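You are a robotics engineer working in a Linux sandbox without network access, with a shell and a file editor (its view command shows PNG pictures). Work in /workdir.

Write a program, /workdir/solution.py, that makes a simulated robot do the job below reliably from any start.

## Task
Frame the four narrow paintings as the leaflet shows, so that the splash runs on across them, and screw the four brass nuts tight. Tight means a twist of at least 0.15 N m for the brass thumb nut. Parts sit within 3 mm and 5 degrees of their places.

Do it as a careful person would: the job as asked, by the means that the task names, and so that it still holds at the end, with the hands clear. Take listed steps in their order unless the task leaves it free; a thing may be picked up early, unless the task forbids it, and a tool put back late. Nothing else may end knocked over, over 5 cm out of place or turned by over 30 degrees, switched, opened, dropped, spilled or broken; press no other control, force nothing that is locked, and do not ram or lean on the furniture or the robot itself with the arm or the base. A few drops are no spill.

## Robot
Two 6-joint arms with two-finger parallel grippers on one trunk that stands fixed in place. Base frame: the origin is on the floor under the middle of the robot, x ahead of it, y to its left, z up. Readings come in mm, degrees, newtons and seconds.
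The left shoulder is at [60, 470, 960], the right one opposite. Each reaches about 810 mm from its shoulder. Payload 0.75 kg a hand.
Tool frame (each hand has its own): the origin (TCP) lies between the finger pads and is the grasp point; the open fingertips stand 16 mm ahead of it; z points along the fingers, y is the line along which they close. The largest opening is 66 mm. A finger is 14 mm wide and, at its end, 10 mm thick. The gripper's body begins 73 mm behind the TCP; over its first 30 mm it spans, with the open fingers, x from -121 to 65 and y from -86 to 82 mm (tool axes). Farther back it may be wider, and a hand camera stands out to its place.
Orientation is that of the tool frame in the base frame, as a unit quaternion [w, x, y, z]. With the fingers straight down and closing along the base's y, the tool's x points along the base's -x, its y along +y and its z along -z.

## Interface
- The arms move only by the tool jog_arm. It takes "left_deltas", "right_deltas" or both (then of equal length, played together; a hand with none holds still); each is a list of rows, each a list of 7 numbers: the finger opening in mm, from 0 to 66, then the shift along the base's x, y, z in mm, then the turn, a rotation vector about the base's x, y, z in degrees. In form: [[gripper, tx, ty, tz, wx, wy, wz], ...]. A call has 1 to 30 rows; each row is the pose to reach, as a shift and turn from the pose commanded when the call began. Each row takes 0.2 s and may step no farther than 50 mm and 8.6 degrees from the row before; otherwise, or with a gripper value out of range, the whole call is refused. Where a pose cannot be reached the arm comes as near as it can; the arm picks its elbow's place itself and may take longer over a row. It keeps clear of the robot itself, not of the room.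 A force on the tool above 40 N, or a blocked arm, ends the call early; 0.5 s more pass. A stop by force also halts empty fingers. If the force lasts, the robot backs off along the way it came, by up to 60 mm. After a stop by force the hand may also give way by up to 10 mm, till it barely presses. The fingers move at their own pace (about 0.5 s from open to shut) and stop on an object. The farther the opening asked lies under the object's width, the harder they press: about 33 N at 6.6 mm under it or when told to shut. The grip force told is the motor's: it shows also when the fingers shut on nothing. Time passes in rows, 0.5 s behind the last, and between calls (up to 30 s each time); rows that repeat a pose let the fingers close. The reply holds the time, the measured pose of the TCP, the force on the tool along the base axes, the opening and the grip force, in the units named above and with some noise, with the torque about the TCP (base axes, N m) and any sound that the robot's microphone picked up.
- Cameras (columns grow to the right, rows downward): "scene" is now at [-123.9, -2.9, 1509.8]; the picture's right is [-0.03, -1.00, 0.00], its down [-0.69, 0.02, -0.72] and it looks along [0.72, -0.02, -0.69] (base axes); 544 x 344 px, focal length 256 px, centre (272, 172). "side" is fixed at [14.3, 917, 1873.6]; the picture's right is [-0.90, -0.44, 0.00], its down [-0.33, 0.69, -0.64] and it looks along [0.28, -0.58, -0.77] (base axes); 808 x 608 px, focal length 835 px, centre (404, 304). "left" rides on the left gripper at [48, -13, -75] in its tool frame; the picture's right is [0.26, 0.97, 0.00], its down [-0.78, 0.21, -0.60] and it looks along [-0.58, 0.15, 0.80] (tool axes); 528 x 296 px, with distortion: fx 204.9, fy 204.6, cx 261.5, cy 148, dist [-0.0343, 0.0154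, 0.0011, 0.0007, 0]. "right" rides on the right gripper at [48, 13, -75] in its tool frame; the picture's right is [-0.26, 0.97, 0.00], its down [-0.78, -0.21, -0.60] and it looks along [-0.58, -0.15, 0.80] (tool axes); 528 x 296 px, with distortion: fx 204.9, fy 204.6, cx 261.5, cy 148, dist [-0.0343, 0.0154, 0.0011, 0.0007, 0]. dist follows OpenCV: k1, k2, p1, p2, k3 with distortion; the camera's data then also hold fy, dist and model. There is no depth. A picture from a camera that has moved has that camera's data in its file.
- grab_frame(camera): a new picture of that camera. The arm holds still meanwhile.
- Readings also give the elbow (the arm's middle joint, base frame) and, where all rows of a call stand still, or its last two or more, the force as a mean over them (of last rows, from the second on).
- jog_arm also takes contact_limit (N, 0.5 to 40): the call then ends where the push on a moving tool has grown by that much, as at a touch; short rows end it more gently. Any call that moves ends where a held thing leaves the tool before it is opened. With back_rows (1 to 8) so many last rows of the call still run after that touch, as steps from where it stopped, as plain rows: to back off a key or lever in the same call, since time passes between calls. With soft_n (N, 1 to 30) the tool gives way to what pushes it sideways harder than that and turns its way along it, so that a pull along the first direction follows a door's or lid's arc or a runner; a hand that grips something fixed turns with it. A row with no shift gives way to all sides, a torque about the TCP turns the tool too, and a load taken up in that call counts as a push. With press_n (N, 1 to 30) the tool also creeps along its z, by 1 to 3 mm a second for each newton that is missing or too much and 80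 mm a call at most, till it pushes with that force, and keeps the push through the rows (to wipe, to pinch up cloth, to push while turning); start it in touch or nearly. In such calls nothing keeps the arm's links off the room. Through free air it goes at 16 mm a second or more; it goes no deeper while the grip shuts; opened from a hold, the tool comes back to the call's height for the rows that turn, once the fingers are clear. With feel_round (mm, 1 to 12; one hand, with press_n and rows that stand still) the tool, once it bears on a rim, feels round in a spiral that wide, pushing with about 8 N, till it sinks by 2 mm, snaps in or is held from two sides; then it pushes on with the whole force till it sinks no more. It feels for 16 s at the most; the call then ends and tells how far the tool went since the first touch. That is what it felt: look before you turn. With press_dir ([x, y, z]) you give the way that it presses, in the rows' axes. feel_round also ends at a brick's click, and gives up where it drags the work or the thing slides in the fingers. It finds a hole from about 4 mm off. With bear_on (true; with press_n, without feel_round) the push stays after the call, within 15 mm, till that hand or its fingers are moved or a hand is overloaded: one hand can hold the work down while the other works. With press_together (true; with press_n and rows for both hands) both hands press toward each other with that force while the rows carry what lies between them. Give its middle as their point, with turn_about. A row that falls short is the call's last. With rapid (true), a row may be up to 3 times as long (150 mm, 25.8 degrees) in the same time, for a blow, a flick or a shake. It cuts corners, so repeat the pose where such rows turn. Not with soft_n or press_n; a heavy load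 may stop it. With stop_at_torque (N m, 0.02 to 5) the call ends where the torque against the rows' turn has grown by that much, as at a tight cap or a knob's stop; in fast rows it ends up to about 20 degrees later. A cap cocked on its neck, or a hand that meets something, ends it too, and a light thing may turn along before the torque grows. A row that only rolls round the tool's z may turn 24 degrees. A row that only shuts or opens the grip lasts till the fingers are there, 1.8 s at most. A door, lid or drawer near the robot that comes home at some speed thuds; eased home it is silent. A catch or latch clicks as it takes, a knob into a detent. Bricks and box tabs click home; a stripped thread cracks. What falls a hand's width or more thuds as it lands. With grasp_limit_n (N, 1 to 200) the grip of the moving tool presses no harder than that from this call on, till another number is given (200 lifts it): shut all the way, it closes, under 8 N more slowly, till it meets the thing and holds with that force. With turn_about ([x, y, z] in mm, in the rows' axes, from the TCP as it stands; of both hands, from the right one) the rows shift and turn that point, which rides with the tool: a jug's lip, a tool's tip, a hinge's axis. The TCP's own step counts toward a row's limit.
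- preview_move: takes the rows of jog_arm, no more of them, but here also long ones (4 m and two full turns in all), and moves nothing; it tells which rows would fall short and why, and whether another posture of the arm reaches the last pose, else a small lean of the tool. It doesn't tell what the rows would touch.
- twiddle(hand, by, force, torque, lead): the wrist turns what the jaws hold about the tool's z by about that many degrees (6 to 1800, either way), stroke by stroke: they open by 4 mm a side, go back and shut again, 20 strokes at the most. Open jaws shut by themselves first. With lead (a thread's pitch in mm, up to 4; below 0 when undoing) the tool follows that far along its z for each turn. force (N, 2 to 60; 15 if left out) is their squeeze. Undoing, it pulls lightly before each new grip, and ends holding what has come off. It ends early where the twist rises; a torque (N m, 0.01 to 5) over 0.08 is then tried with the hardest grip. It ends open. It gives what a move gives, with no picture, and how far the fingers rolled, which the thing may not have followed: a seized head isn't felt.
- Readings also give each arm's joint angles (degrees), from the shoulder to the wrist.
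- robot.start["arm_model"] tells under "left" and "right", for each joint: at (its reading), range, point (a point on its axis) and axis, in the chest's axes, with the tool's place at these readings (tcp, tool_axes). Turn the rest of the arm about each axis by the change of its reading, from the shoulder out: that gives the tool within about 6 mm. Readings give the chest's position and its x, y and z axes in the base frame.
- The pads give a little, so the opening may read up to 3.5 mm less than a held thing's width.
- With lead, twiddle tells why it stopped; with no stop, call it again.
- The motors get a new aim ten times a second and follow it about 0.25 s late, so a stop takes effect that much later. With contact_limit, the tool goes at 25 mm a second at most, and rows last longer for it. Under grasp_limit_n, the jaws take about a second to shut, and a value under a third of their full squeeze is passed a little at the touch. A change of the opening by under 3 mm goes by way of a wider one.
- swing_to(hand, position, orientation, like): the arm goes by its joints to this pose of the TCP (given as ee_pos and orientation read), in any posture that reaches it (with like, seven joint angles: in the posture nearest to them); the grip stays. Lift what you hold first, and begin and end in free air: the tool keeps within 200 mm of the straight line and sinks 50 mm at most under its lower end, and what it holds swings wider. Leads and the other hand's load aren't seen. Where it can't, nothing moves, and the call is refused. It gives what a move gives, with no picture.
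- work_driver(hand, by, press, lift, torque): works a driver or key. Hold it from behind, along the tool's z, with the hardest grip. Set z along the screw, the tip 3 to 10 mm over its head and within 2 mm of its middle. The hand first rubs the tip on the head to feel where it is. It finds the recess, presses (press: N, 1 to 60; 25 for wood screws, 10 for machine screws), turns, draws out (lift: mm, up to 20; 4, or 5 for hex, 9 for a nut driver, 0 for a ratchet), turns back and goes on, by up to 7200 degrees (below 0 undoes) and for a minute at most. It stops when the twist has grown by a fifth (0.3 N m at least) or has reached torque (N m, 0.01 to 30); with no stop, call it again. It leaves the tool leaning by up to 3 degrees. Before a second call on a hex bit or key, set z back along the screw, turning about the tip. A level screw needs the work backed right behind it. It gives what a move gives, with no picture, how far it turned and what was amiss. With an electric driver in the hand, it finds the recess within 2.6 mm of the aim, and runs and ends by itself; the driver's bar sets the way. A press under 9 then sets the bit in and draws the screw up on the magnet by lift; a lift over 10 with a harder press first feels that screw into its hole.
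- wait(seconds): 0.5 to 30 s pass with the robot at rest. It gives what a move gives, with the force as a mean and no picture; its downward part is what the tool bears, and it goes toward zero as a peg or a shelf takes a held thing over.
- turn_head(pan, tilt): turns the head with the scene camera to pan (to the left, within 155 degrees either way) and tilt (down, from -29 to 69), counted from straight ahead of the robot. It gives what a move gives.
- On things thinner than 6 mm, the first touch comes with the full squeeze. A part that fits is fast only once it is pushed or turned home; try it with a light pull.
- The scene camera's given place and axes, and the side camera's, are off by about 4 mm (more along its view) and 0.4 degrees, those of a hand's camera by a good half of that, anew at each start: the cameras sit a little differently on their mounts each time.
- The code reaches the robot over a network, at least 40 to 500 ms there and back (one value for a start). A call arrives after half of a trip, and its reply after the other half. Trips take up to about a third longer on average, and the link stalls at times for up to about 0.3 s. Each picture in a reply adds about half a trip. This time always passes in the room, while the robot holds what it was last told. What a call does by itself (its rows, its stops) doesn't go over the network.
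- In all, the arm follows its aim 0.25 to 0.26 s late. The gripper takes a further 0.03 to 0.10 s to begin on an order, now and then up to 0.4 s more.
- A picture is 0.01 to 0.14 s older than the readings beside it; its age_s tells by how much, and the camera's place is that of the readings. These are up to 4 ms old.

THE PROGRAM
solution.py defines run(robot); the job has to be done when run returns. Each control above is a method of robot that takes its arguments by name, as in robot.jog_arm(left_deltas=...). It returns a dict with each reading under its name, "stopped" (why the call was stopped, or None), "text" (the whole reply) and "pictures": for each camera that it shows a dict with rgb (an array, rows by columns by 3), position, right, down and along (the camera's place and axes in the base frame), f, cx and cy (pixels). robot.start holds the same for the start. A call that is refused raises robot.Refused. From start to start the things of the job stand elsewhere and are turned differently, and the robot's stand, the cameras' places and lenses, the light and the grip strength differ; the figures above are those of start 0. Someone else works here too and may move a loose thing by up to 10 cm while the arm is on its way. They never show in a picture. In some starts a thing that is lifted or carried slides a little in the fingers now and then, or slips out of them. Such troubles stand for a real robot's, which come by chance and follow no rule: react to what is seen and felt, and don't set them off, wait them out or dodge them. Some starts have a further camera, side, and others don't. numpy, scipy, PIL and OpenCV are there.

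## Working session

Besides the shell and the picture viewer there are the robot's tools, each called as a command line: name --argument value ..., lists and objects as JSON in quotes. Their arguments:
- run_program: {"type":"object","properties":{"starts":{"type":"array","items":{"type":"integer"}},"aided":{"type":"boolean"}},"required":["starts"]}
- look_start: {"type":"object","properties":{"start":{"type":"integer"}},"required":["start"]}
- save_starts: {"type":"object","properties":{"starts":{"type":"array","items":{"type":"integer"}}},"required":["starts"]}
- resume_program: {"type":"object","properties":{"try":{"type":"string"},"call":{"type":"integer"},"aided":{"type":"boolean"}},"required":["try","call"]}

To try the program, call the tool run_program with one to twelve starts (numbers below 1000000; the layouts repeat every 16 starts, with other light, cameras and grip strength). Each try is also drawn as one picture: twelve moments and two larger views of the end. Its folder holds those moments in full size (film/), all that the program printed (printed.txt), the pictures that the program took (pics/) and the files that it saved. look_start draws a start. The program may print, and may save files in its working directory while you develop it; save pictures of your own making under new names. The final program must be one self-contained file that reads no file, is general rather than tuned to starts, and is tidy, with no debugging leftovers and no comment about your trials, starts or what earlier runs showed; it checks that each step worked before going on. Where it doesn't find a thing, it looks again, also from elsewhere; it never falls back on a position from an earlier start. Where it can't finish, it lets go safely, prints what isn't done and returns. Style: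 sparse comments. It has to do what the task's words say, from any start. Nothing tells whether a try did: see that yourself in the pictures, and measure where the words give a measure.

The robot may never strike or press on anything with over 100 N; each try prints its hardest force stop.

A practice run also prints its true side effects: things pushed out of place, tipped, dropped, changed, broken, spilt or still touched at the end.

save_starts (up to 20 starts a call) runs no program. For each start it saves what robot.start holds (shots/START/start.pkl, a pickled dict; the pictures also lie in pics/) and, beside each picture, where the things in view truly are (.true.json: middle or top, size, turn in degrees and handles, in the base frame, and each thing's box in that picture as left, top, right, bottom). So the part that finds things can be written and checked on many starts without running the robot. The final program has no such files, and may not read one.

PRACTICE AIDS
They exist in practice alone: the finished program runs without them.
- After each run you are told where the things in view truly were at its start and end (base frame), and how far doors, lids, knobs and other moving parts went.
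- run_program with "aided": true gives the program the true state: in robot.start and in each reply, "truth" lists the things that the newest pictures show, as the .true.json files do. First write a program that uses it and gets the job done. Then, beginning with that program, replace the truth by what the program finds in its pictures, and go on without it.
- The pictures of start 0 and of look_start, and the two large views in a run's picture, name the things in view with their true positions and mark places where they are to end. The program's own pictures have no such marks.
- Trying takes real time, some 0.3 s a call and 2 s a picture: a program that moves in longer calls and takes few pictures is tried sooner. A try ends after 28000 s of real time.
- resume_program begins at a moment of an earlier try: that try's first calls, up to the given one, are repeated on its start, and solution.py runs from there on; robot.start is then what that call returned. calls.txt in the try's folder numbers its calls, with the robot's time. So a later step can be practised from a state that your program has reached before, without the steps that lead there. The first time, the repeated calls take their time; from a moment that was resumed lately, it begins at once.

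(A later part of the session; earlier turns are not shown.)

```bash
cd /workdir && cat dev/src/30_arm.py dev/src/40_calibrate.py
```

```text
# ---------------------------------------------------------------- the arms

DOWN = pose(turn=(0, 180, 0))
UPPER_ARM, FOREARM, HAND = np.array([59.55, 0, 300]), 300, 199.7
REACH = 598
JOINT_RANGE = np.array([(-170, -100, 15, -100, 15, -170), (170, 69.5, 172, 100, 122, 170)])
MOUNT = {'left': pose((47.67, -12.68, -75), (-31.18, -23.98, 72.42)),
         'right': pose((47.67, 12.68, -75), (-25.71, -33.37, 100.78))}
# Doubt about the joint zeros, the arm's stand (shift, turn) and the camera's mount (shift, turn).
DOUBT = np.array([0.7, 0.7, 0.7, 3.5, 3.5, 3.5, 10, 10, 6, 0.4, 0.4, 0.7, 3, 2, 3, 0.25, 0.25, 0.25])


def orientation(quaternion):
    w, x, y, z = quaternion
    return Rotation.from_quat([x, y, z, w]).as_rotvec(degrees=True)


class Arm:
    """One arm. `error` maps its readings to true poses; `aim` is the commanded joint angles."""

    def __init__(self, robot, side):
        self.robot, self.side = robot, side
        self.sign = 1 if side == 'left' else -1
        self.shoulder = np.array([60, 470 * self.sign, 960.0])
        self.rest = flat(250, 570 * self.sign, 960) @ DOWN
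        self.error = np.zeros(len(DOUBT))
        self.grip = 66
        self.take(robot.start)
        self.aim = None

    def chain(self, q):
        s = self.sign
        return (pose(self.shoulder, (0, 0, -s * q[0])) @ pose(turn=(0, q[1], 0))
                @ pose(UPPER_ARM, (0, q[2] - 90, 0)) @ pose((FOREARM, 0, 0), (-s * q[3], 0, 0))
                @ pose(turn=(0, q[4], 0)) @ pose(turn=(-s * q[5], 0, 0)) @ pose((HAND, 0, 0), (0, 90, 0)))

    def unchain(self, T):
        x, y, z, tcp = np.moveaxis(T[..., :3, :], (-1, -2), (0, 1))
        wrist = ((tcp - HAND * z).T - self.shoulder).T
        a, b = np.linalg.norm(UPPER_ARM), FOREARM
        d = np.minimum(np.linalg.norm(wrist, axis=0), a + b - 0.5)
        bend = np.arctan2(UPPER_ARM[0], UPPER_ARM[2])
        pan = np.arctan2(wrist[1], wrist[0])
        rise = np.arctan2(wrist[2], np.hypot(*wrist[:2])) + np.arccos((a * a + d * d - b * b) / (2 * a * d))
        elbow = np.pi - np.arccos((a * a + b * b - d * d) / (2 * a * b)) + bend
        dip = elbow - rise - bend
        ahead = np.array([np.cos(pan) * np.cos(dip), np.sin(pan) * np.cos(dip), -np.sin(dip)])
        beside = np.array([-np.sin(pan), np.cos(pan), 0 * pan])
        roll = np.arctan2((beside * z).sum(0), -(np.cross(ahead, beside, axis=0) * z).sum(0))
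        pitch = np.arccos(np.clip((ahead * z).sum(0), -1, 1))
        spin = np.arctan2((ahead * y).sum(0), -(ahead * x).sum(0))
        s = self.sign
        return np.degrees(np.stack([-s * pan, np.pi / 2 - rise - bend, elbow, -s * roll, pitch, -s * spin], -1))

    def stand(self, error):
        return pose(self.shoulder + error[6:9], error[9:12]) @ pose(-self.shoulder)

    def tool_at(self, q, error):
        return self.stand(error) @ self.chain(q + error[:6])

    def camera_at(self, q, error):
        return self.tool_at(q, error) @ turned(moved(MOUNT[self.side], error[12:15]), error[15:])

    @property
    def tool(self):
        return self.tool_at(self.q, self.error)

    def joints(self, T):
        return self.unchain(inv(self.stand(self.error)) @ T) - self.error[:6]

    def stretch(self, T):
        """How far the wrist is from the shoulder; it counts more where the upper arm gets no lower."""
        wrist = T[..., :3, 3] - HAND * T[..., :3, 2] - self.shoulder - self.error[6:9]
        radius, height = np.hypot(wrist[..., 0], wrist[..., 1]), wrist[..., 2]
        return np.maximum(np.hypot(radius, height), np.hypot(np.maximum(radius - 300, 0), height - 58) + 298)

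    def reaches(self, T):
        q = self.joints(T)
        return (self.stretch(T) <= REACH) & ((q > JOINT_RANGE[0]) & (q < JOINT_RANGE[1])).all(-1)

    def within_reach(self, T):
        """T, drawn level toward the shoulder as far as need be."""
        back = np.r_[unit((self.shoulder - T[:3, 3] + HAND * T[:3, 2])[:2]), 0]
        for _ in range(200):
            if self.stretch(T) <= REACH:
                break
            T = moved(T, 2 * back)
        return T

    def take(self, reply):
        """Takes in a reply; the rounded joint angles and tool pose together give finer angles."""
        coarse = np.delete(reply[self.side + '_joint angles'], 2)
        read = pose(reply[self.side + '_ee_pos'], orientation(reply[self.side + '_orientation']))
        scale = np.array([0.1, 0.1, 0.1, 0.05, 0.05, 0.05])
        miss = lambda q: np.r_[gap(read, self.chain(q)) / scale, (q - coarse) / 0.04]
        slopes = np.transpose([miss(coarse + d) - miss(coarse) for d in 0.01 * np.eye(6)]) / 0.01
        self.q = coarse - np.linalg.lstsq(slopes, miss(coarse), rcond=None)[0]
        self.opening = reply[self.side + '_opening']
        self.reply = reply

    def play(self, q):
        """Where gravity leaves each joint from its aim, and how far friction holds it either way."""
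        radius = np.hypot(*(apply(self.chain(q), (0, 0, -HAND)) - self.shoulder)[:2]) - 280
        low = np.array([-0.18, radius / 700, -0.2, -0.25, -0.25, -0.28])
        high = np.array([0.18, 1.7 + radius / 225, 0.88, 0.25, 0.25, 0.28])
        return (low + high) / 2, (high - low) / 2

    def jog(self, rows, **options):
        """Plays the rows; tells whether they ran to their end."""
        self.take(self.robot.jog_arm(**{self.side + '_deltas': np.array(rows, float).tolist()}, **options))
        stopped = self.reply['stopped']
        if stopped or 'out of reach' in self.reply['text']:
            self.aim = self.q - self.play(self.q)[0]
        if stopped and 'torque grew' not in stopped:
            raise Trouble(f'the {self.side} arm {stopped}')
        return not stopped

    def send(self, aims):
        while aims:
            start, rows = self.chain(self.aim), []
            for q in aims[:30]:
                T = self.chain(q)
                if rows and abs(q - self.aim).max() > 110:
                    break
                rows.append((self.grip, *(T - start)[:3, 3], *rotvec(T @ inv(start))))
            self.aim, aims = aims[len(rows) - 1], aims[len(rows):]
            self.jog(rows, rapid=True)

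    def roll(self, angle, step, openings=None, **options):
        """Turns the last joint alone; openings are those for the way and for its end."""
        turn, axis = self.sign * (self.aim[5] - angle), self.chain(self.aim)[:3, 2]
        turns = np.linspace(0, turn, int(np.ceil(abs(turn) / step)) + 1)
        way, self.grip = openings or (self.grip, self.grip)
        self.aim = np.r_[self.aim[:5], angle]
        return self.jog([(way, 0, 0, 0, *a * axis) for a in (*turns, turn)] + [(self.grip, 0, 0, 0, *turn * axis)], **options)

    def path(self, start, goal, step):
        """Joint angles along the straight line between two postures, turning about the vertical."""
        A, B = self.tool_at(start, self.error), self.tool_at(goal, self.error)
        yaw = self.sign * (goal - start) @ (-1, 0, 0, 0, 0, 1)
        yaw += rotvec(pose(turn=(0, 0, -yaw)) @ B @ inv(A))[2]
        shift, lean = (B - A)[:3, 3], rotvec(pose(turn=(0, 0, -yaw)) @ B @ inv(A))
        least = max(np.linalg.norm(shift) / step, (abs(goal - start) / (6, 6, 9, 10, 10, 14)).max(), 2)
        for count in itertools.count(int(np.ceil(least))):
            route = [start]
            for t in np.arange(1, count) / count:
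                t *= 1.5 - 0.5 * t * t
                q = self.joints(self.within_reach(moved(turned(turned(A, t * lean), (0, 0, t * yaw)), t * shift)))
                q[5] += 360 * np.round((route[-1][5] - q[5]) / 360)
                route.append(np.clip(q, *JOINT_RANGE))
            route.append(goal)
            turns = [np.linalg.norm(gap(self.chain(a), self.chain(b))[3:]) for a, b in zip(route, route[1:])]
            if max(turns) < 22 or count > 60:
                return route[1:]

    def follow(self, route, pressing=False):
        """Goes through the postures, aiming off against gravity and friction."""
        aims, last, way = [], self.q, np.zeros(6)
        for q in route + route[-1:]:
            going = abs(q - last) > 0.06
            way, last = np.where(going, np.sign(q - last), way), np.where(going, q, last)
            way[1] = 1 if pressing else way[1]
            sag, friction = self.play(q)
            aims.append(q - sag + way * friction)
        self.send(aims + [route[-1] - sag])

    def move(self, *poses, step=40):
        postures = [self.q] + [self.joints(T) for T in poses]
        self.follow([q for a, b in zip(postures, postures[1:]) for q in self.path(a, b, step)])

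    def settle(self, T, points, tolerance):
        """Nudges the joints till the points (in the tool's frame) are where T has them, in plan."""
        for _ in range(5):
            miss = (apply(self.tool, points) - apply(T, points))[:, :2]
            if np.linalg.norm(miss, axis=1).max() < tolerance:
                return
            self.follow([self.joints(moved(T, (0, 0, np.clip(self.tool[2, 3] - T[2, 3], -1, 3))))])

    def feel(self, start, end, radius, sweep):
        """Sinks slowly from start to end while the light wrist joints alone circle and yaw."""
        way, route = gap(start, end), []
        for t in np.arange(1, 29) / 28:
            wrist = start @ pose(t * way[:3], t * way[3:]) @ pose((0, 0, -HAND))
            size, phase = (0.5 + t) * (t < 1), 8 * np.pi * t
            lean = np.r_[np.degrees(radius / HAND) * np.array([np.cos(phase), np.sin(phase)]), sweep * np.sin(0.75 * phase)]
            route.append(self.joints(turned(wrist, size * lean) @ pose((0, 0, HAND))))
        self.follow(route, pressing=True)

    def swing(self, T):
        """Goes by the joints, in free air; after it the commanded pose is known exactly."""
        q = self.joints(T)
        self.aim = q - self.play(q)[0]
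        goal = self.chain(self.aim)
        x, y, z, w = Rotation.from_matrix(goal[:3, :3]).as_quat()
        self.take(self.robot.swing_to(hand=self.side, position=goal[:3, 3].tolist(),
                                      orientation=[float(v) for v in (w, x, y, z)],
                                      like=np.insert(self.aim, 2, 0).tolist()))

    def set_grip(self, opening):
        self.grip = opening
        self.send([self.aim] * 2)

    def look(self, margin=4):
        view = View(self.robot.grab_frame(camera=self.side)['pictures'][self.side],
                    self.camera_at(self.q, self.error))
        if margin is not None:
            view.cover_fingers(self.tool, self.opening, margin)
        return view


# ---------------------------------------------------------------- calibration

# Yaw of the hand, its lean (about x, about y) and the camera's distance, for the left arm.
SIGHTINGS = [(-50, (0, 0), 330), (0, (0, 0), 230), (60, (-10, 0), 300), (115, (-15, -10), 240),
             (105, (5, -20), 200), (-60, (-25, 5), 170), (-130, (0, -15), 250), (-175, (-15, -10), 200)]


def leaning(arm, T, lean):
    """T turned so that the wrist comes toward the shoulder."""
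    back = unit((arm.shoulder - T[:3, 3])[:2])
    return turned(T, lean * np.array([-back[1], back[0], 0]))


def sighting(arm, target, yaw, lean, distance):
    """A pose from which the free upper part of the hand's picture shows the target."""
    sight = MOUNT[arm.side] @ np.r_[distance * unit(np.array([0, -0.3, 1])), 1]
    T = turned(flat(*target, yaw) @ DOWN, (*lean, 0))
    for extra in range(0, 21, 5):
        trial = leaning(arm, T, extra) @ pose(-sight[:3])
        if arm.stretch(trial) < REACH - 15:
            break
    return arm.within_reach(raised(trial, max(0, target[2] + 110 - trial[2, 3])))


def whitening(found, noise):
    covariance = np.linalg.inv(found.information + 1e-4 * np.eye(6)) + np.diag(np.square(noise))
    return np.linalg.cholesky(np.linalg.inv(covariance)).T


class Calibration:
    """Fits an arm's error to what its camera saw of the board and of its own fingers."""

    def __init__(self, arm, board):
        self.arm, self.board, self.terms = arm, board, []

    def add_fingers(self, view):
        arm, half = self.arm, self.arm.opening / 2
        tips = [(FINGERTIP, pose((0, half, 0))), (FINGERTIP, flat(7.2, -half, 0, 180))]
        found = fit(view, tips, arm.tool, [3, 2, 3, 0.3, 0.3, 0.3], (16, 10, 5, 2, 2))
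        if found.match > 0.5:
            seen, q, W = inv(view.camera) @ found.pose, arm.q, whitening(found, [0.25] * 3 + [0.5] * 3)
            self.add(lambda e: W @ gap(seen, inv(arm.camera_at(q, e)) @ arm.tool_at(q, e)))
        return found.match > 0.5

    def add_board(self, view, first):
        arm = self.arm
        guess = self.rough_board(view) if first else self.board
        found = fit(view, [(BOARD, np.eye(4))], guess, [15, 15, 15, 3, 3, 3], (14, 8, 4, 2, 2))
        good = found.match > 0.65 and found.seen > 250
        if good:
            seen, q, W = inv(view.camera) @ found.pose, arm.q, whitening(found, [0.3] * 3 + [0.08] * 3)
            self.add(lambda e: W @ gap(seen, inv(arm.camera_at(q, e)) @ self.board))
        return good

    def rough_board(self, view):
        """Tries the wrist's zeros in steps; gives the board as the present calibration would see it."""
        arm, assumed = self.arm, view.camera
        places = np.r_[self.board[:3, 3], yaw_of(self.board)] + grid(span(16, 8), span(16, 8), [0], [0])
        top = (-np.inf, None)
        for zeros in grid(*[span(7.5, 2.5)] * 3):
            view.camera = arm.camera_at(arm.q, arm.error + np.r_[0, 0, 0, zeros, np.zeros(12)])
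            score = rate(view, 'board', places, 6) + rate(view, 'board', places, 15)
            if score.max() > top[0]:
                top = (score.max(), inv(view.camera) @ flat(*places[score.argmax()]))
        view.camera = assumed
        return assumed @ top[1]

    def add(self, term):
        self.terms.append(term)
        misses = lambda e: np.concatenate([e / DOUBT] + [term(e) for term in self.terms])
        result = least_squares(misses, self.arm.error, loss='soft_l1', f_scale=2, x_scale=DOUBT, max_nfev=15)
        self.arm.error = result.x
        self.spread = np.sqrt(np.mean(result.fun[len(DOUBT):] ** 2))
```

```bash
cd /workdir && cat dev/src/45_bench.py dev/src/50_plan.py; cat dev/p_a.py dev/hooks.py dev/ck.sh dev/s.sh dev/n.sh dev/build.sh
```

```text
# ---------------------------------------------------------------- the workbench

class Bench:
    """The mat and the standing leaflet, which lie round the place where the board is at first."""

    def __init__(self, board):
        self.origin = flat(*board[:2, 3], 0)
        self.mat = board[:2, 3] + np.array([(-140, -450), (230, 450)])
        self.area = board[:2, 3] + np.array([(-140, -660), (400, 660)])
        leaflet = [(x, y, z) for x, z in ((249, 741), (396, 1005), (440, 741)) for y in (-212, 212)]
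        self.leaflet = ConvexHull(apply(self.origin, leaflet)).equations

    def inside_mat(self, points):
        """How far the points are inside the mat's edge."""
        return -distance_to(self.mat[None], np.asarray(points)[:, :2])

    def height(self, points):
        return np.where(self.inside_mat(points) > 0, MAT_TOP, TABLE_TOP)

    def ground(self, corners, step=8):
        points = grid(np.arange(*corners[:, 0], step), np.arange(*corners[:, 1], step))
        return np.c_[points, self.height(points)]

    def from_leaflet(self, points):
        return (points @ self.leaflet[:, :3].T + self.leaflet[:, 3]).max(1)

    def candidates(self, view, kind, area, taken, count, level):
        """Places in the area that look like a part of the kind: (score, kind, pose)."""
        shape = SHAPES[kind]
        centres = self.ground(area, 3 if kind == 'nut' else 6)
        centres[:, 2] = level or centres[:, 2]
        tops = centres + (0, 0, shape.height)
        colour = view.read(view.colours[shape.colours[0]], view.project(tops))
        centres = centres[((colour > 0.5) | ~view.sees(tops)) & (self.from_leaflet(centres) > 5)]
        for other, U in taken:
            centres = centres[plan_distance(other, U, centres) > shape.width / 2 - 6]
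        if not len(centres):
            return
        yaws = np.arange(0, 1 if kind == 'nut' else 180, 900 / shape.length)
        scores = np.array([rate(view, kind, np.c_[centres, np.full(len(centres), yaw)], 8) for yaw in yaws])
        places, scores = np.c_[centres, yaws[scores.argmax(0)]], scores.max(0)
        for _ in range(count + 5):
            if scores.max() < 0.2:
                return
            best, turn = places[scores.argmax()], 300 / shape.length
            scores[np.linalg.norm(places[:, :2] - best[:2], axis=1) < max(shape.width * 0.7, 18)] = 0
            place, score = climb(view, kind, best, [(2.5, turn), (1.2, turn / 2)], 5 if view.eye[2] > 1200 else 3)
            yield score, kind, flat(*place)

    def detect(self, view, counts, area, taken=(), level=None):
        """Up to counts[kind] parts of each kind, clear of each other and of the taken (kind, pose)."""
        found = []
        for group in (['painting'], ['long rail', 'short rail', 'block'], ['nut']):
            offers = [offer for kind in group if counts.get(kind)
                      for offer in self.candidates(view, kind, area, list(taken) + found, counts[kind], level)]
            for score, kind, T in sorted(offers, key=lambda offer: -offer[0]):
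                if (score > 0.36 and sum(k == kind for k, _ in found) < counts[kind]
                        and all(apart(kind, T, *rival) > -6 for rival in list(taken) + found)):
                    found.append((kind, T))
        return found

    def refine(self, view, kind, T, others):
        """Fits a loose part's pose; at the mat's edge it may lie aslant."""
        inside = self.inside_mat(apply(T, plan_points(kind)))
        lean = 0.3 if inside.min() > 4 or inside.max() < -4 else 1
        tilts = np.minimum(lean ** 3 * 350 / np.array([SHAPES[kind].width, SHAPES[kind].length]), 8) + 0.2
        return fit(view, [(SHAPES[kind], np.eye(4))], T, [4, 4, 3.5 * lean, *tilts, 0.01 if kind == 'nut' else 3],
                   (6, 4, 2, 2), others)


# ---------------------------------------------------------------- planning

# How deep the fingertips go, where along the part they may hold it, and by how much they may roll.
DEPTH = {'block': 11, 'painting': 12, 'long rail': 12, 'short rail': 12, 'nut': 13}
OFFSETS = {'block': (27, 0, -15), 'painting': (37, 15, -10), 'long rail': (114,), 'short rail': (68,), 'nut': (0,)}
ROLLS = {'block': 12, 'painting': 10, 'long rail': 15, 'short rail': 15, 'nut': 12}
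TURNS = {'block': (0, 180), 'painting': (0,), 'long rail': (0, 180), 'short rail': (0, 180),
         'nut': range(0, 360, 15)}
PITCHES = (0, 10, 20, 28, 35, 42, -10, -20)


@functools.cache
def grasps(kind):
    """Poses of the tool in the part's frame, and their costs; the first is plumb."""
    tools, costs = [], []
    for yaw, offset, pitch in itertools.product((0, 180) if kind == 'painting' else (0,), OFFSETS[kind], PITCHES):
        tip = SHAPES[kind].height - DEPTH[kind] + 5 * abs(np.sin(np.radians(pitch)))
        middle = 0 if kind == 'nut' and not pitch else 3.6
        tools.append(flat(0, 0, tip, yaw) @ DOWN @ pose((offset, 0, 0), (0, -pitch, 0)) @ pose((-middle, 0, -15.7)))
        costs.append((pitch / 20) ** 2 + (pitch / 35) ** 8 + abs(offset - OFFSETS[kind][0]) / 30)
    return np.array(tools), np.array(costs)


def rolled(kind, roll):
    """The pose in which a part ends, in its own frame, when rolled fingers shut on it."""
    middle = SHAPES[kind].height - DEPTH[kind] / 2
    rise = SHAPES[kind].width / 2 * abs(np.sin(np.radians(roll)))
    return pose((0, 0, middle + rise), (roll, 0, 0)) @ pose((0, 0, -middle))


def hand_points(opening):
    """Points on the fingers and on the gripper's body, in the tool's frame."""
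    fingers = [(3.6 + a * (5 + 0.23 * d), side * (opening / 2 + b * max(8, 1 + 0.41 * d)), 15.7 - d)
               for d in (0, 8, 18, 30, 45, 60) for a in (-1, 1) for b in (0, 1) for side in (-1, 1)]
    body = [(x, side * y, -73) for x, y in ((-121, 25), (-35, 86), (35, 86), (65, 25), (75, 0)) for side in (-1, 1)]
    return np.array(fingers + body)


@dataclass
class Move:
    """One part to be carried: the grasp, and the part's poses as it is taken and as it is left."""
    part: Part
    arm: Arm
    grasp: np.ndarray
    turn: float
    roll: float
    goal: np.ndarray
    cost: float
    final: bool = False
    origin: tuple = None

    @property
    def taking(self):
        """The tool's pose on the part where that lies now."""
        T = self.part.pose if self.part.kind != 'nut' else flat(*self.part.pose[:3, 3])
        return T @ flat(0, 0, 0, self.turn) @ rolled(self.part.kind, self.roll) @ self.grasp


def lookout(arm, part, tool):
    """A pose, turned like the tool's, with the hand's camera above the part's near end."""
    T = flat(*part.pose[:3, 3], yaw_of(tool @ DOWN)) @ DOWN
    T = T @ pose((max(part.shape.length / 2 - 15, 25), 0, -part.shape.height))
    leans = (leaning(arm, T, lean) @ pose((0, 0, -105)) for lean in range(0, 31, 5))
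    return arm.within_reach(min(leans, key=lambda T: max(arm.stretch(T), REACH - 5)))


class Planner:
    """Finds the way of one part to its seat: directly, or by a place where it is taken anew."""

    def __init__(self, arms, bench, board, part, others):
        self.arms, self.bench, self.board, self.part, self.kind = arms, bench, board, part, part.kind
        self.others = [(BOARD, board)] + [(other.shape, other.pose) for other in others]

    def room(self, tools, opening):
        """The least distance of the hand from anything else, for each of the tool poses."""
        points = np.einsum('nij,pj->npi', tools[:, :3, :3], hand_points(opening)) + tools[:, None, :3, 3]
        points = points.reshape(-1, 3)
        room = np.minimum(points[:, 2] - self.bench.height(points) + 3, self.bench.from_leaflet(points) - 15)
        for shape, T in self.others:
            near = np.linalg.norm(points - T[:3, 3], axis=1) < np.hypot(shape.length, shape.width) / 2 + 40
            room[near] = np.minimum(room[near], distance_to(shape.boxes, apply(inv(T), points[near])))
        return room.reshape(len(tools), -1).min(1)

    def efforts(self, arm, T, taking):
        """For each grasp the least cost of having the part at T, and the turn and roll for that."""
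        tools, _ = grasps(self.kind)
        rolls = ROLLS[self.kind] * np.array([0, 0.5, -0.5, 1, -1] if taking else [0])
        ways = np.array(list(itertools.product(TURNS[self.kind], rolls)))
        T = flat(*T[:3, 3]) if self.kind == 'nut' else T
        poses = np.array([T @ flat(0, 0, 0, turn) @ rolled(self.kind, roll) @ tools for turn, roll in ways])
        costs = 2 * ramp(arm.stretch(poses), 560, REACH) + (arm.joints(poses)[..., 5] / 170) ** 2 + abs(ways[:, 1:]) / 3
        able = arm.reaches(poses) & (arm.stretch(poses) < REACH - 2)
        costs[~able] = np.inf
        if able.any():
            room = self.room(poses[able], SHAPES[self.kind].width + 4)
            costs[able] += np.where(room > 0.5, 2 * ramp(room, 8 if taking else 6, 0), np.inf)
        return costs.min(0), ways[costs.argmin(0)]

    def carry(self, arm, start, goal, final):
        """The cheapest move from the start's efforts to the goal, or None."""
        tools, costs = grasps(self.kind)
        (taking, ways), (leaving, turns) = start, self.efforts(arm, goal, False)
        costs = costs * (3 if self.kind == 'nut' else 1) + taking + leaving
        best = costs.argmin()
        if np.isfinite(costs[best]):
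            goal = flat(*goal[:3, 3]) if self.kind == 'nut' else goal
            return Move(self.part, arm, tools[best], *ways[best], goal @ flat(0, 0, 0, turns[best, 0]), costs[best], final)

    def direct(self, start, seat):
        moves = [self.carry(arm, self.efforts(arm, start, True), seat, True) for arm in self.arms]
        return min(filter(None, moves), key=lambda move: move.cost, default=None)

    def resting(self, T):
        """T at the height at which the part would lie firmly there, or None."""
        plan = plan_points(self.kind)
        points = apply(T, plan)
        ground, inside = self.bench.height(points), self.bench.inside_mat(points)
        near, under = np.where(inside > -5, MAT_TOP, ground) * 1.0, np.where(inside > 4, ground, TABLE_TOP) * 1.0
        for shape, X in self.others:
            for box in shape.boxes:
                outside = distance_to(box[None, :, :2], apply(inv(X), points)[:, :2])
                near[outside < 8] = np.maximum(near[outside < 8], X[2, 3] + box[1, 2])
                under[outside < -2] = np.maximum(under[outside < -2], X[2, 3] + box[1, 2])
        bearing = plan[under > near.max() - 1.5, :2] / (SHAPES[self.kind].length, SHAPES[self.kind].width)
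        if all((bearing * corner > 0.2).all(1).any() for corner in itertools.product((-1, 1), repeat=2)):
            return flat(*T[:2, 3], near.max(), yaw_of(T))

    def stages(self):
        """Places on the board that both arms reach, the nearest first."""
        yaws = {'nut': [0], 'painting': [0, 90, 180, 270]}.get(self.kind, [0, 90])
        places = [self.board @ flat(x, y, 0, yaw) for x, y, yaw in grid(span(75, 15), span(130, 6.5), yaws)]
        return sorted(places, key=lambda T: max(np.linalg.norm((T[:3, 3] - arm.shoulder)[:2]) for arm in self.arms))

    def by_stage(self, seat, places):
        starts = [(arm, self.efforts(arm, self.part.pose, True)) for arm in self.arms]
        starts = [(arm, start) for arm, start in starts if np.isfinite(start[0]).any()]
        found = []
        for T in itertools.islice(filter(lambda T: T is not None, map(self.resting, places)), 40 * bool(starts)):
            moves = [move for arm, start in starts if (move := self.carry(arm, start, T, False))]
            onward = moves and self.direct(T, seat)
            if onward:
                found.append(min(moves, key=lambda move: move.cost))
                found[-1].cost += onward.cost + 8
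            if len(found) == 6:
                break
        return min(found, key=lambda move: move.cost, default=None)

    def plan(self, seat):
        return self.direct(self.part.pose, seat) or self.by_stage(seat, self.stages())


import os
CK = eval(open('/workdir/dev/ck.txt').read())
def body(robot):
    if CK: job = restore(robot, '/workdir/runs/%s/ck_%d.pkl' % CK[:2])
    else: job = Job(robot); job.prepare(); job.survey(); save(job, 0)
    for n, step in list(enumerate(STEPS))[CK[1] if CK else 0:CK[2] if CK else 16]:
        job.do(step); save(job, n + 1)
    for arm in job.arms: job.park(arm)
    job.overview()
def run(robot): dev_run(robot, body)
# ======== dev hooks (not part of the final program)
import pickle, time, traceback
np.set_printoptions(precision=2, suppress=True, linewidth=200)
LOG = []
def note(*a):
    with open('notes.txt', 'a') as f: print('[%d %.0f]' % (SPY.n, SPY.t), *a, file=f)
class Spy:
    def __init__(s, robot): s.robot, s.start, s.Refused, s.n, s.t, s.truth, s.pic = robot, robot.start, robot.Refused, 0, 0, {}, None
    def __getattr__(s, name):
        def call(**kw):
            r = getattr(s.robot, name)(**kw); s.n += 1; s.t = r.get('time', s.t)
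            if name == 'grab_frame': s.pic = r['pictures'][kw['camera']]; s.truth = r.get('truth')
            else: LOG.append((s.n, name, kw, {k: v for k, v in r.items() if k not in ('pictures', 'truth')}))
            if r.get('stopped') and 'torque grew' not in r['stopped'] or 'out of reach' in r.get('text', ''): note('STOP', name, r.get('stopped') or r['text'][:150].replace('\n', ' '))
            return r
        return call
def wrap(owner, name, after):
    old = owner[name] if isinstance(owner, dict) else getattr(owner, name)
    def new(*a, **k):
        r = old(*a, **k); after(r, *a, **k); return r
    owner.__setitem__(name, new) if isinstance(owner, dict) else setattr(owner, name, new)
VIEWS = []
def keep(view, job, arm=None, margin=4):
    view.n = SPY.n
    VIEWS.append(dict(n=SPY.n, pic={k: v for k, v in SPY.pic.items() if k != 'rgb'}, camera=view.camera.copy(), truth=SPY.truth, side=arm and arm.side,
                      tool=arm and arm.tool, opening=arm and arm.opening, q=arm and arm.q, mat=job.bench.mat, tint=job.tints[arm.side if arm else 'scene'][1], board=job.board, tag=getattr(job, 'tag', None),
                      parts=[(p.kind, p.pose.copy(), p.state) for p in getattr(job, 'parts', [])]))
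wrap(Job, 'look', keep); wrap(Job, 'overview', keep)
FITS = []
QUIET = [0]
def keepfit(r, view, members, guess, sigma, radii=None, others=()):
    names = {id(v): k for k, v in SHAPES.items()}
    FITS.append(dict(n=SPY.n, members=[(names.get(id(s), 'tip'), p) for s, p in members], guess=guess, sigma=sigma, radii=radii, pose=r.pose, camera=view.camera.copy(),
                     others=[(names.get(id(s), 'tip'), p) for s, p in others], match=r.match, seen=r.seen))
    note('  fit', names.get(id(members[0][0]), 'tip'), 'm %.2f e %.2f n %d' % (r.match, r.ends, r.seen), 'd', gap(guess, r.pose).round(1), 'sd', (np.diag(np.linalg.inv(r.information + np.diag(1 / np.square(sigma)))) ** .5).round(1))
wrap(globals(), 'fit', keepfit)
wrap(Job, 'calibrate', lambda r, job, arm: note('cal', arm.side, arm.error))
wrap(Calibration, 'add', lambda r, c, t: note('  spread %.2f' % c.spread))
MOVES = []
wrap(Arm, 'move', lambda r, arm, *p, **k: MOVES.append(dict(n=SPY.n, side=arm.side, goal=p[-1], got=arm.tool, want=arm.joints(p[-1]), q=arm.q)))
def desc(m):
    G = m.grasp; tip = apply(G, [(3.6, 0, 15.7)])[0]
    return '%s %s%s p%d o%d r%d c%.0f at %s' % (m.part.kind, m.arm.side, '' if m.final else '>(%d,%d,%d,%d)' % (*m.goal[:3, 3], yaw_of(m.goal)), round(tilt_of(G)), abs(tip[0]), m.roll, m.cost, m.part.pose[:3, 3].round())
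wrap(Job, 'plan', lambda m, *a: note('plan', desc(m)))
def truth_line(arm):
    T = SPY.grab_frame(camera=arm.side).get('truth'); T = T['things'] if isinstance(T, dict) else T or []
    near = sorted((t for t in T if 'nut' in t['name']), key=lambda t: np.linalg.norm(np.array(t['centre']) - arm.tool[:3, 3]))[:1]
    VIEWS.append(dict(n=SPY.n, pic={k: v for k, v in SPY.pic.items() if k != 'rgb'}, camera=arm.camera_at(arm.q, arm.error), truth=SPY.truth, side=arm.side, tool=arm.tool, opening=arm.opening, q=arm.q, mat=VIEWS[-1]['mat'], tint=VIEWS[-1]['tint'], board=None, parts=[]))
    return ' '.join('%s y%d t%d' % (np.array(t['centre']).astype(int), t['yaw'], t['tilt']) for t in near + [t for t in T if 'board' in t['name']])
def rolled_note(r, arm, angle, step, **k):
    tq = arm.reply[arm.side + '_wrist_torque']; F = arm.reply[arm.side + '_contact_force']
    if 'stop_at_torque' in k: note('roll', k['stop_at_torque'], 'free' if r else 'STOPPED', 'j6 %.0f op %.1f tq %.2f F' % (arm.q[5], arm.opening, tq[2]), np.round(F), arm.tool[:3, 3].round(1), truth_line(arm) if 'stop_at_torque' in k and not r else '')
wrap(Arm, 'roll', rolled_note)
def save(job, name):
    robot, job.robot = job.robot, None
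    for a in job.arms: a.robot = None
    state = dict(job.__dict__, arms=[dict(a.__dict__, reply=None) for a in job.arms], parts=[p.__dict__ for p in job.parts], bench=job.bench.origin)
    pickle.dump(state, open('ck_%s.pkl' % name, 'wb')); note('CHECKPOINT', name, 'call', SPY.n)
    job.robot = robot
    for a in job.arms: a.robot = robot
def restore(robot, file):
    job = Job(robot); state = pickle.load(open(file, 'rb'))
    for a, d in zip(job.arms, state.pop('arms')): a.__dict__.update(d); a.robot = robot
    job.parts = [Part(**d) for d in state.pop('parts')]
    job.__dict__.update(state); job.robot = robot
    job.bench = Bench(job.bench)
    return job
def dev_run(robot, body):
    global SPY
    SPY = Spy(robot); t = time.time()
    try: body(SPY)
    except Exception: note(traceback.format_exc()); print(traceback.format_exc()[-80:])
    finally:
        pickle.dump(dict(log=LOG, views=VIEWS, fits=FITS, moves=MOVES), open('log.pkl', 'wb'))
        print('calls', SPY.n, 'sim %.0f real %.0f' % (SPY.t, time.time() - t))
#!/bin/bash
# ck.sh body.py run from to : dev build that restores that checkpoint
cd /workdir; dev/build.sh $1 >/dev/null
if [ -n "$2" ]; then python - "$@" <<'P'
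import sys,base64
s=open('solution.py').read(); _,_,run,a,b=sys.argv
s=s.replace("eval(open('/workdir/dev/ck.txt').read())",repr((run,int(a),int(b))))
s=s.replace("pickle.load(open(file, 'rb'))","pickle.loads(__import__('base64').b64decode(%r))"%base64.b64encode(open('runs/%s/ck_%s.pkl'%(run,a),'rb').read()))
open('solution.py','w').write(s)
P
grep "CHECKPOINT $3 " runs/$2/notes.txt; head -3 runs/$2/calls.txt | cut -c1-100
else sed -i "s|eval(open('/workdir/dev/ck.txt').read())|None|" solution.py; fi
#!/bin/bash
# s.sh run [width] : one line per move
/workdir/dev/n.sh $1 " fit \|spread\|CHECK\|cal \|free j6" | awk '/ plan /{if(p==0){printf "\n%s", substr($0,1,52)}; p=1; next}{p=0; $1="";$2=""; printf " |%s", $0}' | sed 's/  */ /g; s/plan //; s/-0\.\( \|\]\)/0\1/g; s/\.\( \|\]\)/\1/g; s/| \([dw]\) | >/|\1/g; s/| >/|/g; s/ m\(0\.9[0-9]\|1\.00\)//g; s/-0\.0/0/g; s/\.0\b//g' | cut -c1-${2:-330}; echo
#!/bin/bash
# n.sh run [pattern to drop]
grep -v "^ *File\|~~\|^    \|${2:-xxxx}" /workdir/runs/$1/notes.txt | sed 's/  */ /g; s/\[ /[/g; s/ \]/]/g' | cut -c1-150
#!/bin/bash
# build.sh            -> final program;  build.sh X.py -> dev build with hooks and dev/X.py
cd /workdir
if [ -z "$1" ]; then cat dev/src/*.py > solution.py; else cat dev/src/*.py dev/hooks.py dev/$1 > solution.py; fi
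python -m py_compile solution.py && wc -l solution.py
```

```bash
cd /workdir && nproc && free -g | head -2 && dev/ck.sh p_a.py && tail -12 solution.py
```

```text
2
               total        used        free      shared  buff/cache   available
Mem:               3           0           3           0           0           3
        pickle.dump(dict(log=LOG, views=VIEWS, fits=FITS, moves=MOVES), open('log.pkl', 'wb'))
        print('calls', SPY.n, 'sim %.0f real %.0f' % (SPY.t, time.time() - t))
import os
CK = None
def body(robot):
    if CK: job = restore(robot, '/workdir/runs/%s/ck_%d.pkl' % CK[:2])
    else: job = Job(robot); job.prepare(); job.survey(); save(job, 0)
    for n, step in list(enumerate(STEPS))[CK[1] if CK else 0:CK[2] if CK else 16]:
        job.do(step); save(job, n + 1)
    for arm in job.arms: job.park(arm)
    job.overview()
def run(robot): dev_run(robot, body)
```

run_program --starts '[1,3,8,13,36,43]' --aided true

```text
start 1: the program ran to its end; ended at 476 s after 299 calls; force stops 0; side effects: none; picture: runs/018_start1/film.png
truly, at the start (base frame, mm): frame backboard middle [403.0, -5.0, 765.0], turned -90.0 degrees; mounting block middle [313.0, -260.0, 753.0], turned -90.0 degrees; narrow painting middle [489.0, 270.0, 754.0], turned 0.0 degrees; mounting block middle [428.0, -320.0, 753.0], turned 2.0 degrees; narrow painting middle [301.0, 248.0, 754.0], turned -12.0 degrees; mounting block middle [459.0, -510.0, 751.0], turned -121.0 degrees; narrow painting middle [630.0, 299.0, 754.0], turned -152.0 degrees; mounting block middle [584.0, -256.0, 753.0], turned 119.0 degrees; narrow painting middle [406.0, 270.0, 754.0], turned 0.0 degrees; long frame rail middle [552.0, -5.0, 758.0], turned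 -90.0 degrees; short frame rail middle [423.0, -368.0, 758.0], turned 0.0 degrees; long frame rail middle [602.0, -5.0, 758.0], turned -90.0 degrees; short frame rail middle [423.0, -420.0, 758.0], turned 0.0 degrees; brass thumb nut middle [629.0, 415.0, 754.0], turned -162.0 degrees; brass thumb nut middle [419.0, 471.0, 748.0], turned -59.0 degrees; brass thumb nut middle [369.0, 470.0, 748.0], turned 47.0 degrees
truly, at the end (base frame, mm): frame backboard middle [405.0, -4.0, 765.0], turned -90.0 degrees; mounting block middle [405.0, -36.0, 759.0], turned -180.0 degrees; narrow painting middle [405.0, 93.0, 763.0], turned -90.0 degrees; mounting block middle [405.0, 29.0, 759.0], turned 0.0 degrees; narrow painting middle [405.0, 28.0, 763.0], turned -90.0 degrees; mounting block middle [404.0, 94.0, 759.0], turned -180.0 degrees; narrow painting middle [405.0, -36.0, 763.0], turned -90.0 degrees; mounting block middle [406.0, -101.0, 759.0], turned -180.0 degrees; narrow painting middle [405.0, -101.0, 764.0], turned -90.0 degrees; long frame rail middle [308.0, -4.0, 764.0], turned -90.0 degrees; short frame rail middle [423.0, -368.0, 758.0], turned 0.0 degrees; long frame rail middle [504.0, -8.0, 770.0], turned -98.0 degrees; short frame rail middle [423.0, -420.0, 758.0], turned 0.0 degrees; brass thumb nut middle [629.0, 415.0, 754.0], turned -162.0 degrees; brass thumb nut middle [419.0, 471.0, 748.0], turned -59.0 degrees; brass thumb nut middle [369.0, 470.0, 748.0], turned 47.0 degrees
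rouble(f'a {kind} was not found')
<run_path>.Trouble: a long rail was not found

calls 299 sim 474 real 646

start 3: the program ran to its end; ended at 1008 s after 507 calls; force stops 0; side effects: none; picture: runs/018_start3/film.png
truly, at the start (base frame, mm): frame backboard middle [403.0, -55.0, 765.0], turned -90.0 degrees; mounting block middle [313.0, -310.0, 753.0], turned -90.0 degrees; narrow painting middle [489.0, 220.0, 754.0], turned 0.0 degrees; mounting block middle [381.0, -310.0, 753.0], turned -90.0 degrees; narrow painting middle [323.0, 220.0, 754.0], turned -180.0 degrees; mounting block middle [449.0, -310.0, 753.0], turned -90.0 degrees; narrow painting middle [629.0, 216.0, 754.0], turned -106.0 degrees; mounting block middle [597.0, -308.0, 753.0], turned 67.0 degrees; narrow painting middle [410.0, 445.0, 752.0], turned -8.0 degrees; long frame rail middle [552.0, -55.0, 758.0], turned -90.0 degrees; short frame rail middle [423.0, -418.0, 758.0], turned 0.0 degrees; long frame rail middle [602.0, -55.0, 758.0], turned -90.0 degrees; short frame rail middle [364.0, -485.0, 758.0], turned -170.0 degrees; brass thumb nut middle [638.0, 350.0, 752.0], turned -55.0 degrees; brass thumb nut middle [548.0, 450.0, 748.0], turned 67.0 degrees; brass thumb nut middle [554.0, 360.0, 754.0], turned 154.0 degrees
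truly, at the end (base frame, mm): frame backboard middle [405.0, -50.0, 765.0], turned -88.0 degrees; mounting block middle [404.0, -17.0, 759.0], turned -178.0 degrees; narrow painting middle [402.0, 48.0, 763.0], turned -89.0 degrees; narrow painting middle [404.0, -17.0, 763.0], turned -88.0 degrees; mounting block middle [408.0, -147.0, 759.0], turned -178.0 degrees; narrow painting middle [406.0, -82.0, 763.0], turned -89.0 degrees; mounting block middle [402.0, 48.0, 759.0], turned 2.0 degrees; narrow painting middle [408.0, -147.0, 763.0], turned -89.0 degrees; long frame rail middle [308.0, -52.0, 764.0], turned -88.0 degrees; short frame rail middle [409.0, -194.0, 764.0], turned 1.0 degrees; long frame rail middle [502.0, -47.0, 764.0], turned -88.0 degrees; short frame rail middle [401.0, 95.0, 764.0], turned 1.0 degrees; brass thumb nut middle [639.0, 350.0, 752.0], turned -54.0 degrees; brass thumb nut middle [145.0, 177.0, 56.0], turned 107.0 degrees; brass thumb nut middle [498.0, 98.0, 784.0], turned 108.0 degrees; brass thumb nut middle [506.0, -191.0, 784.0], turned -108.0 degrees
{part.kind} is not where it was')
<run_path>.Trouble: a nut is not where it was

calls 507 sim 1008 real 1723

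start 8: the program ran to its end; ended at 308 s after 161 calls; force stops 0; side effects: none; picture: runs/018_start8/film.png
truly, at the start (base frame, mm): frame backboard middle [403.0, -105.0, 765.0], turned -90.0 degrees; mounting block middle [313.0, -360.0, 753.0], turned -90.0 degrees; narrow painting middle [475.0, 376.0, 752.0], turned -11.0 degrees; mounting block middle [381.0, -382.0, 753.0], turned -73.0 degrees; narrow painting middle [323.0, 170.0, 754.0], turned -180.0 degrees; mounting block middle [449.0, -360.0, 753.0], turned -90.0 degrees; narrow painting middle [624.0, 214.0, 754.0], turned -17.0 degrees; mounting block middle [426.0, -635.0, 747.0], turned 150.0 degrees; narrow painting middle [441.0, 203.0, 754.0], turned -12.0 degrees; long frame rail middle [552.0, -105.0, 758.0], turned -90.0 degrees; short frame rail middle [581.0, -372.0, 758.0], turned 18.0 degrees; long frame rail middle [602.0, -105.0, 758.0], turned -90.0 degrees; short frame rail middle [423.0, -520.0, 758.0], turned 0.0 degrees; brass thumb nut middle [567.0, 96.0, 754.0], turned 178.0 degrees; brass thumb nut middle [346.0, 401.0, 748.0], turned 67.0 degrees; brass thumb nut middle [302.0, 389.0, 748.0], turned -53.0 degrees
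truly, at the end (base frame, mm): frame backboard middle [404.0, -103.0, 765.0], turned -90.0 degrees; mounting block middle [404.0, -71.0, 759.0], turned 180.0 degrees; narrow painting middle [475.0, 376.0, 752.0], turned -11.0 degrees; mounting block middle [403.0, -136.0, 759.0], turned 0.0 degrees; narrow painting middle [323.0, 170.0, 754.0], turned 180.0 degrees; mounting block middle [404.0, -201.0, 759.0], turned 0.0 degrees; narrow painting middle [624.0, 214.0, 754.0], turned -17.0 degrees; mounting block middle [403.0, -6.0, 759.0], turned 180.0 degrees; narrow painting middle [404.0, -201.0, 763.0], turned -90.0 degrees; long frame rail middle [552.0, -105.0, 758.0], turned -90.0 degrees; short frame rail middle [581.0, -372.0, 758.0], turned 18.0 degrees; long frame rail middle [602.0, -105.0, 758.0], turned -90.0 degrees; short frame rail middle [423.0, -520.0, 758.0], turned 0.0 degrees; brass thumb nut middle [567.0, 96.0, 754.0], turned 178.0 degrees; brass thumb nut middle [346.0, 401.0, 748.0], turned 67.0 degrees; brass thumb nut middle [302.0, 389.0, 748.0], turned -53.0 degrees
{parts[0].kind} can be reached')
<run_path>.Trouble: no painting can be reached

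calls 161 sim 302 real 347

start 13: the program ran to its end; ended at 1022 s after 567 calls; force stops 0; side effects: none; picture: runs/018_start13/film.png
truly, at the start (base frame, mm): frame backboard middle [453.0, 45.0, 765.0], turned -90.0 degrees; mounting block middle [388.0, -180.0, 753.0], turned -36.0 degrees; narrow painting middle [539.0, 320.0, 754.0], turned 0.0 degrees; mounting block middle [647.0, -201.0, 753.0], turned -110.0 degrees; narrow painting middle [576.0, 531.0, 752.0], turned 5.0 degrees; mounting block middle [499.0, -210.0, 753.0], turned -90.0 degrees; narrow painting middle [661.0, 342.0, 754.0], turned 128.0 degrees; mounting block middle [567.0, -210.0, 753.0], turned -90.0 degrees; narrow painting middle [456.0, 320.0, 754.0], turned 0.0 degrees; long frame rail middle [602.0, 45.0, 758.0], turned -90.0 degrees; short frame rail middle [473.0, -318.0, 758.0], turned 0.0 degrees; long frame rail middle [652.0, 45.0, 758.0], turned -90.0 degrees; short frame rail middle [414.0, -449.0, 756.0], turned 64.0 degrees; brass thumb nut middle [666.0, 447.0, 754.0], turned -106.0 degrees; brass thumb nut middle [475.0, 482.0, 754.0], turned 122.0 degrees; brass thumb nut middle [382.0, 365.0, 754.0], turned -64.0 degrees
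truly, at the end (base frame, mm): frame backboard middle [451.0, 31.0, 765.0], turned -93.0 degrees; mounting block middle [455.0, 129.0, 759.0], turned 177.0 degrees; narrow painting middle [456.0, 129.0, 763.0], turned -93.0 degrees; mounting block middle [446.0, -66.0, 759.0], turned 177.0 degrees; narrow painting middle [452.0, 64.0, 763.0], turned -93.0 degrees; mounting block middle [452.0, 64.0, 759.0], turned -3.0 degrees; narrow painting middle [449.0, -1.0, 763.0], turned -93.0 degrees; mounting block middle [449.0, -1.0, 759.0], turned 177.0 degrees; narrow painting middle [447.0, -66.0, 763.0], turned -93.0 degrees; long frame rail middle [353.0, 36.0, 764.0], turned -93.0 degrees; short frame rail middle [444.0, -113.0, 764.0], turned -2.0 degrees; long frame rail middle [548.0, 27.0, 764.0], turned -93.0 degrees; short frame rail middle [457.0, 176.0, 764.0], turned 177.0 degrees; brass thumb nut middle [666.0, 447.0, 754.0], turned -106.0 degrees; brass thumb nut middle [554.0, 171.0, 784.0], turned 59.0 degrees; brass thumb nut middle [401.0, 371.0, 757.0], turned -32.0 degrees
{part.kind} is not where it was')
<run_path>.Trouble: a nut is not where it was

calls 567 sim 1022 real 1773

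start 36: the program ran to its end; ended at 1143 s after 620 calls; force stops 1, the hardest at 40 N; side effects: none; picture: runs/018_start36/film.png
truly, at the start (base frame, mm): frame backboard middle [403.0, -5.0, 765.0], turned -90.0 degrees; mounting block middle [313.0, -260.0, 753.0], turned -90.0 degrees; narrow painting middle [489.0, 270.0, 754.0], turned 0.0 degrees; mounting block middle [356.0, -243.0, 753.0], turned 91.0 degrees; narrow painting middle [323.0, 270.0, 754.0], turned -180.0 degrees; mounting block middle [528.0, -244.0, 753.0], turned 65.0 degrees; narrow painting middle [654.0, 362.0, 753.0], turned 77.0 degrees; mounting block middle [482.0, -529.0, 747.0], turned -160.0 degrees; narrow painting middle [406.0, 270.0, 754.0], turned 0.0 degrees; long frame rail middle [552.0, -5.0, 758.0], turned -90.0 degrees; short frame rail middle [423.0, -368.0, 758.0], turned 0.0 degrees; long frame rail middle [602.0, -5.0, 758.0], turned -90.0 degrees; short frame rail middle [423.0, -420.0, 758.0], turned 0.0 degrees; brass thumb nut middle [566.0, 176.0, 754.0], turned 170.0 degrees; brass thumb nut middle [614.0, 244.0, 754.0], turned 31.0 degrees; brass thumb nut middle [271.0, 426.0, 754.0], turned 42.0 degrees
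truly, at the end (base frame, mm): frame backboard middle [403.0, -6.0, 765.0], turned -91.0 degrees; mounting block middle [403.0, -39.0, 759.0], turned 179.0 degrees; narrow painting middle [404.0, 91.0, 763.0], turned -91.0 degrees; mounting block middle [402.0, -104.0, 759.0], turned -1.0 degrees; narrow painting middle [403.0, 26.0, 763.0], turned -91.0 degrees; mounting block middle [404.0, 26.0, 759.0], turned -1.0 degrees; narrow painting middle [403.0, -39.0, 763.0], turned -90.0 degrees; mounting block middle [404.0, 91.0, 759.0], turned -1.0 degrees; narrow painting middle [399.0, -104.0, 769.0], turned -91.0 degrees; long frame rail middle [306.0, -5.0, 764.0], turned -91.0 degrees; short frame rail middle [402.0, -151.0, 764.0], turned -1.0 degrees; long frame rail middle [500.0, -7.0, 764.0], turned -90.0 degrees; short frame rail middle [404.0, 138.0, 764.0], turned 180.0 degrees; brass thumb nut middle [566.0, 176.0, 754.0], turned 170.0 degrees; brass thumb nut middle [614.0, 244.0, 754.0], turned 31.0 degrees; brass thumb nut middle [274.0, 431.0, 754.0], turned 45.0 degrees
ouble(f'a {part.kind} does not go in')
<run_path>.Trouble: a nut does not go in

calls 620 sim 1143 real 2422

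start 43: the program ran to its end; ended at 1107 s after 600 calls; force stops 0; side effects: none; picture: runs/018_start43/film.png
truly, at the start (base frame, mm): frame backboard middle [403.0, 95.0, 765.0], turned -90.0 degrees; mounting block middle [313.0, -160.0, 753.0], turned -90.0 degrees; narrow painting middle [489.0, 370.0, 754.0], turned 0.0 degrees; mounting block middle [381.0, -160.0, 753.0], turned -90.0 degrees; narrow painting middle [324.0, 392.0, 754.0], turned 175.0 degrees; mounting block middle [449.0, -160.0, 753.0], turned -90.0 degrees; narrow painting middle [572.0, 370.0, 754.0], turned -180.0 degrees; mounting block middle [548.0, -144.0, 753.0], turned -122.0 degrees; narrow painting middle [406.0, 370.0, 754.0], turned 0.0 degrees; long frame rail middle [552.0, 95.0, 758.0], turned -90.0 degrees; short frame rail middle [423.0, -268.0, 758.0], turned 0.0 degrees; long frame rail middle [602.0, 95.0, 758.0], turned -90.0 degrees; short frame rail middle [430.0, -366.0, 757.0], turned -14.0 degrees; brass thumb nut middle [337.0, 578.0, 748.0], turned 165.0 degrees; brass thumb nut middle [482.0, 585.0, 748.0], turned 147.0 degrees; brass thumb nut middle [641.0, 343.0, 751.0], turned 88.0 degrees
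truly, at the end (base frame, mm): frame backboard middle [407.0, 79.0, 765.0], turned -96.0 degrees; mounting block middle [417.0, 176.0, 759.0], turned -6.0 degrees; narrow painting middle [418.0, 176.0, 763.0], turned -96.0 degrees; mounting block middle [411.0, 111.0, 759.0], turned -6.0 degrees; narrow painting middle [411.0, 111.0, 763.0], turned -96.0 degrees; mounting block middle [398.0, -18.0, 759.0], turned 174.0 degrees; narrow painting middle [404.0, 46.0, 763.0], turned -95.0 degrees; mounting block middle [404.0, 46.0, 759.0], turned 174.0 degrees; narrow painting middle [398.0, -18.0, 763.0], turned -96.0 degrees; long frame rail middle [311.0, 88.0, 764.0], turned -96.0 degrees; short frame rail middle [422.0, 223.0, 764.0], turned 174.0 degrees; long frame rail middle [504.0, 69.0, 764.0], turned -96.0 degrees; short frame rail middle [393.0, -65.0, 764.0], turned -6.0 degrees; brass thumb nut middle [490.0, -75.0, 784.0], turned -134.0 degrees; brass thumb nut middle [518.0, 213.0, 784.0], turned 82.0 degrees; brass thumb nut middle [641.0, 343.0, 751.0], turned 88.0 degrees
{part.kind} is not where it was')
<run_path>.Trouble: a nut is not where it was

calls 600 sim 1107 real 2006
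```

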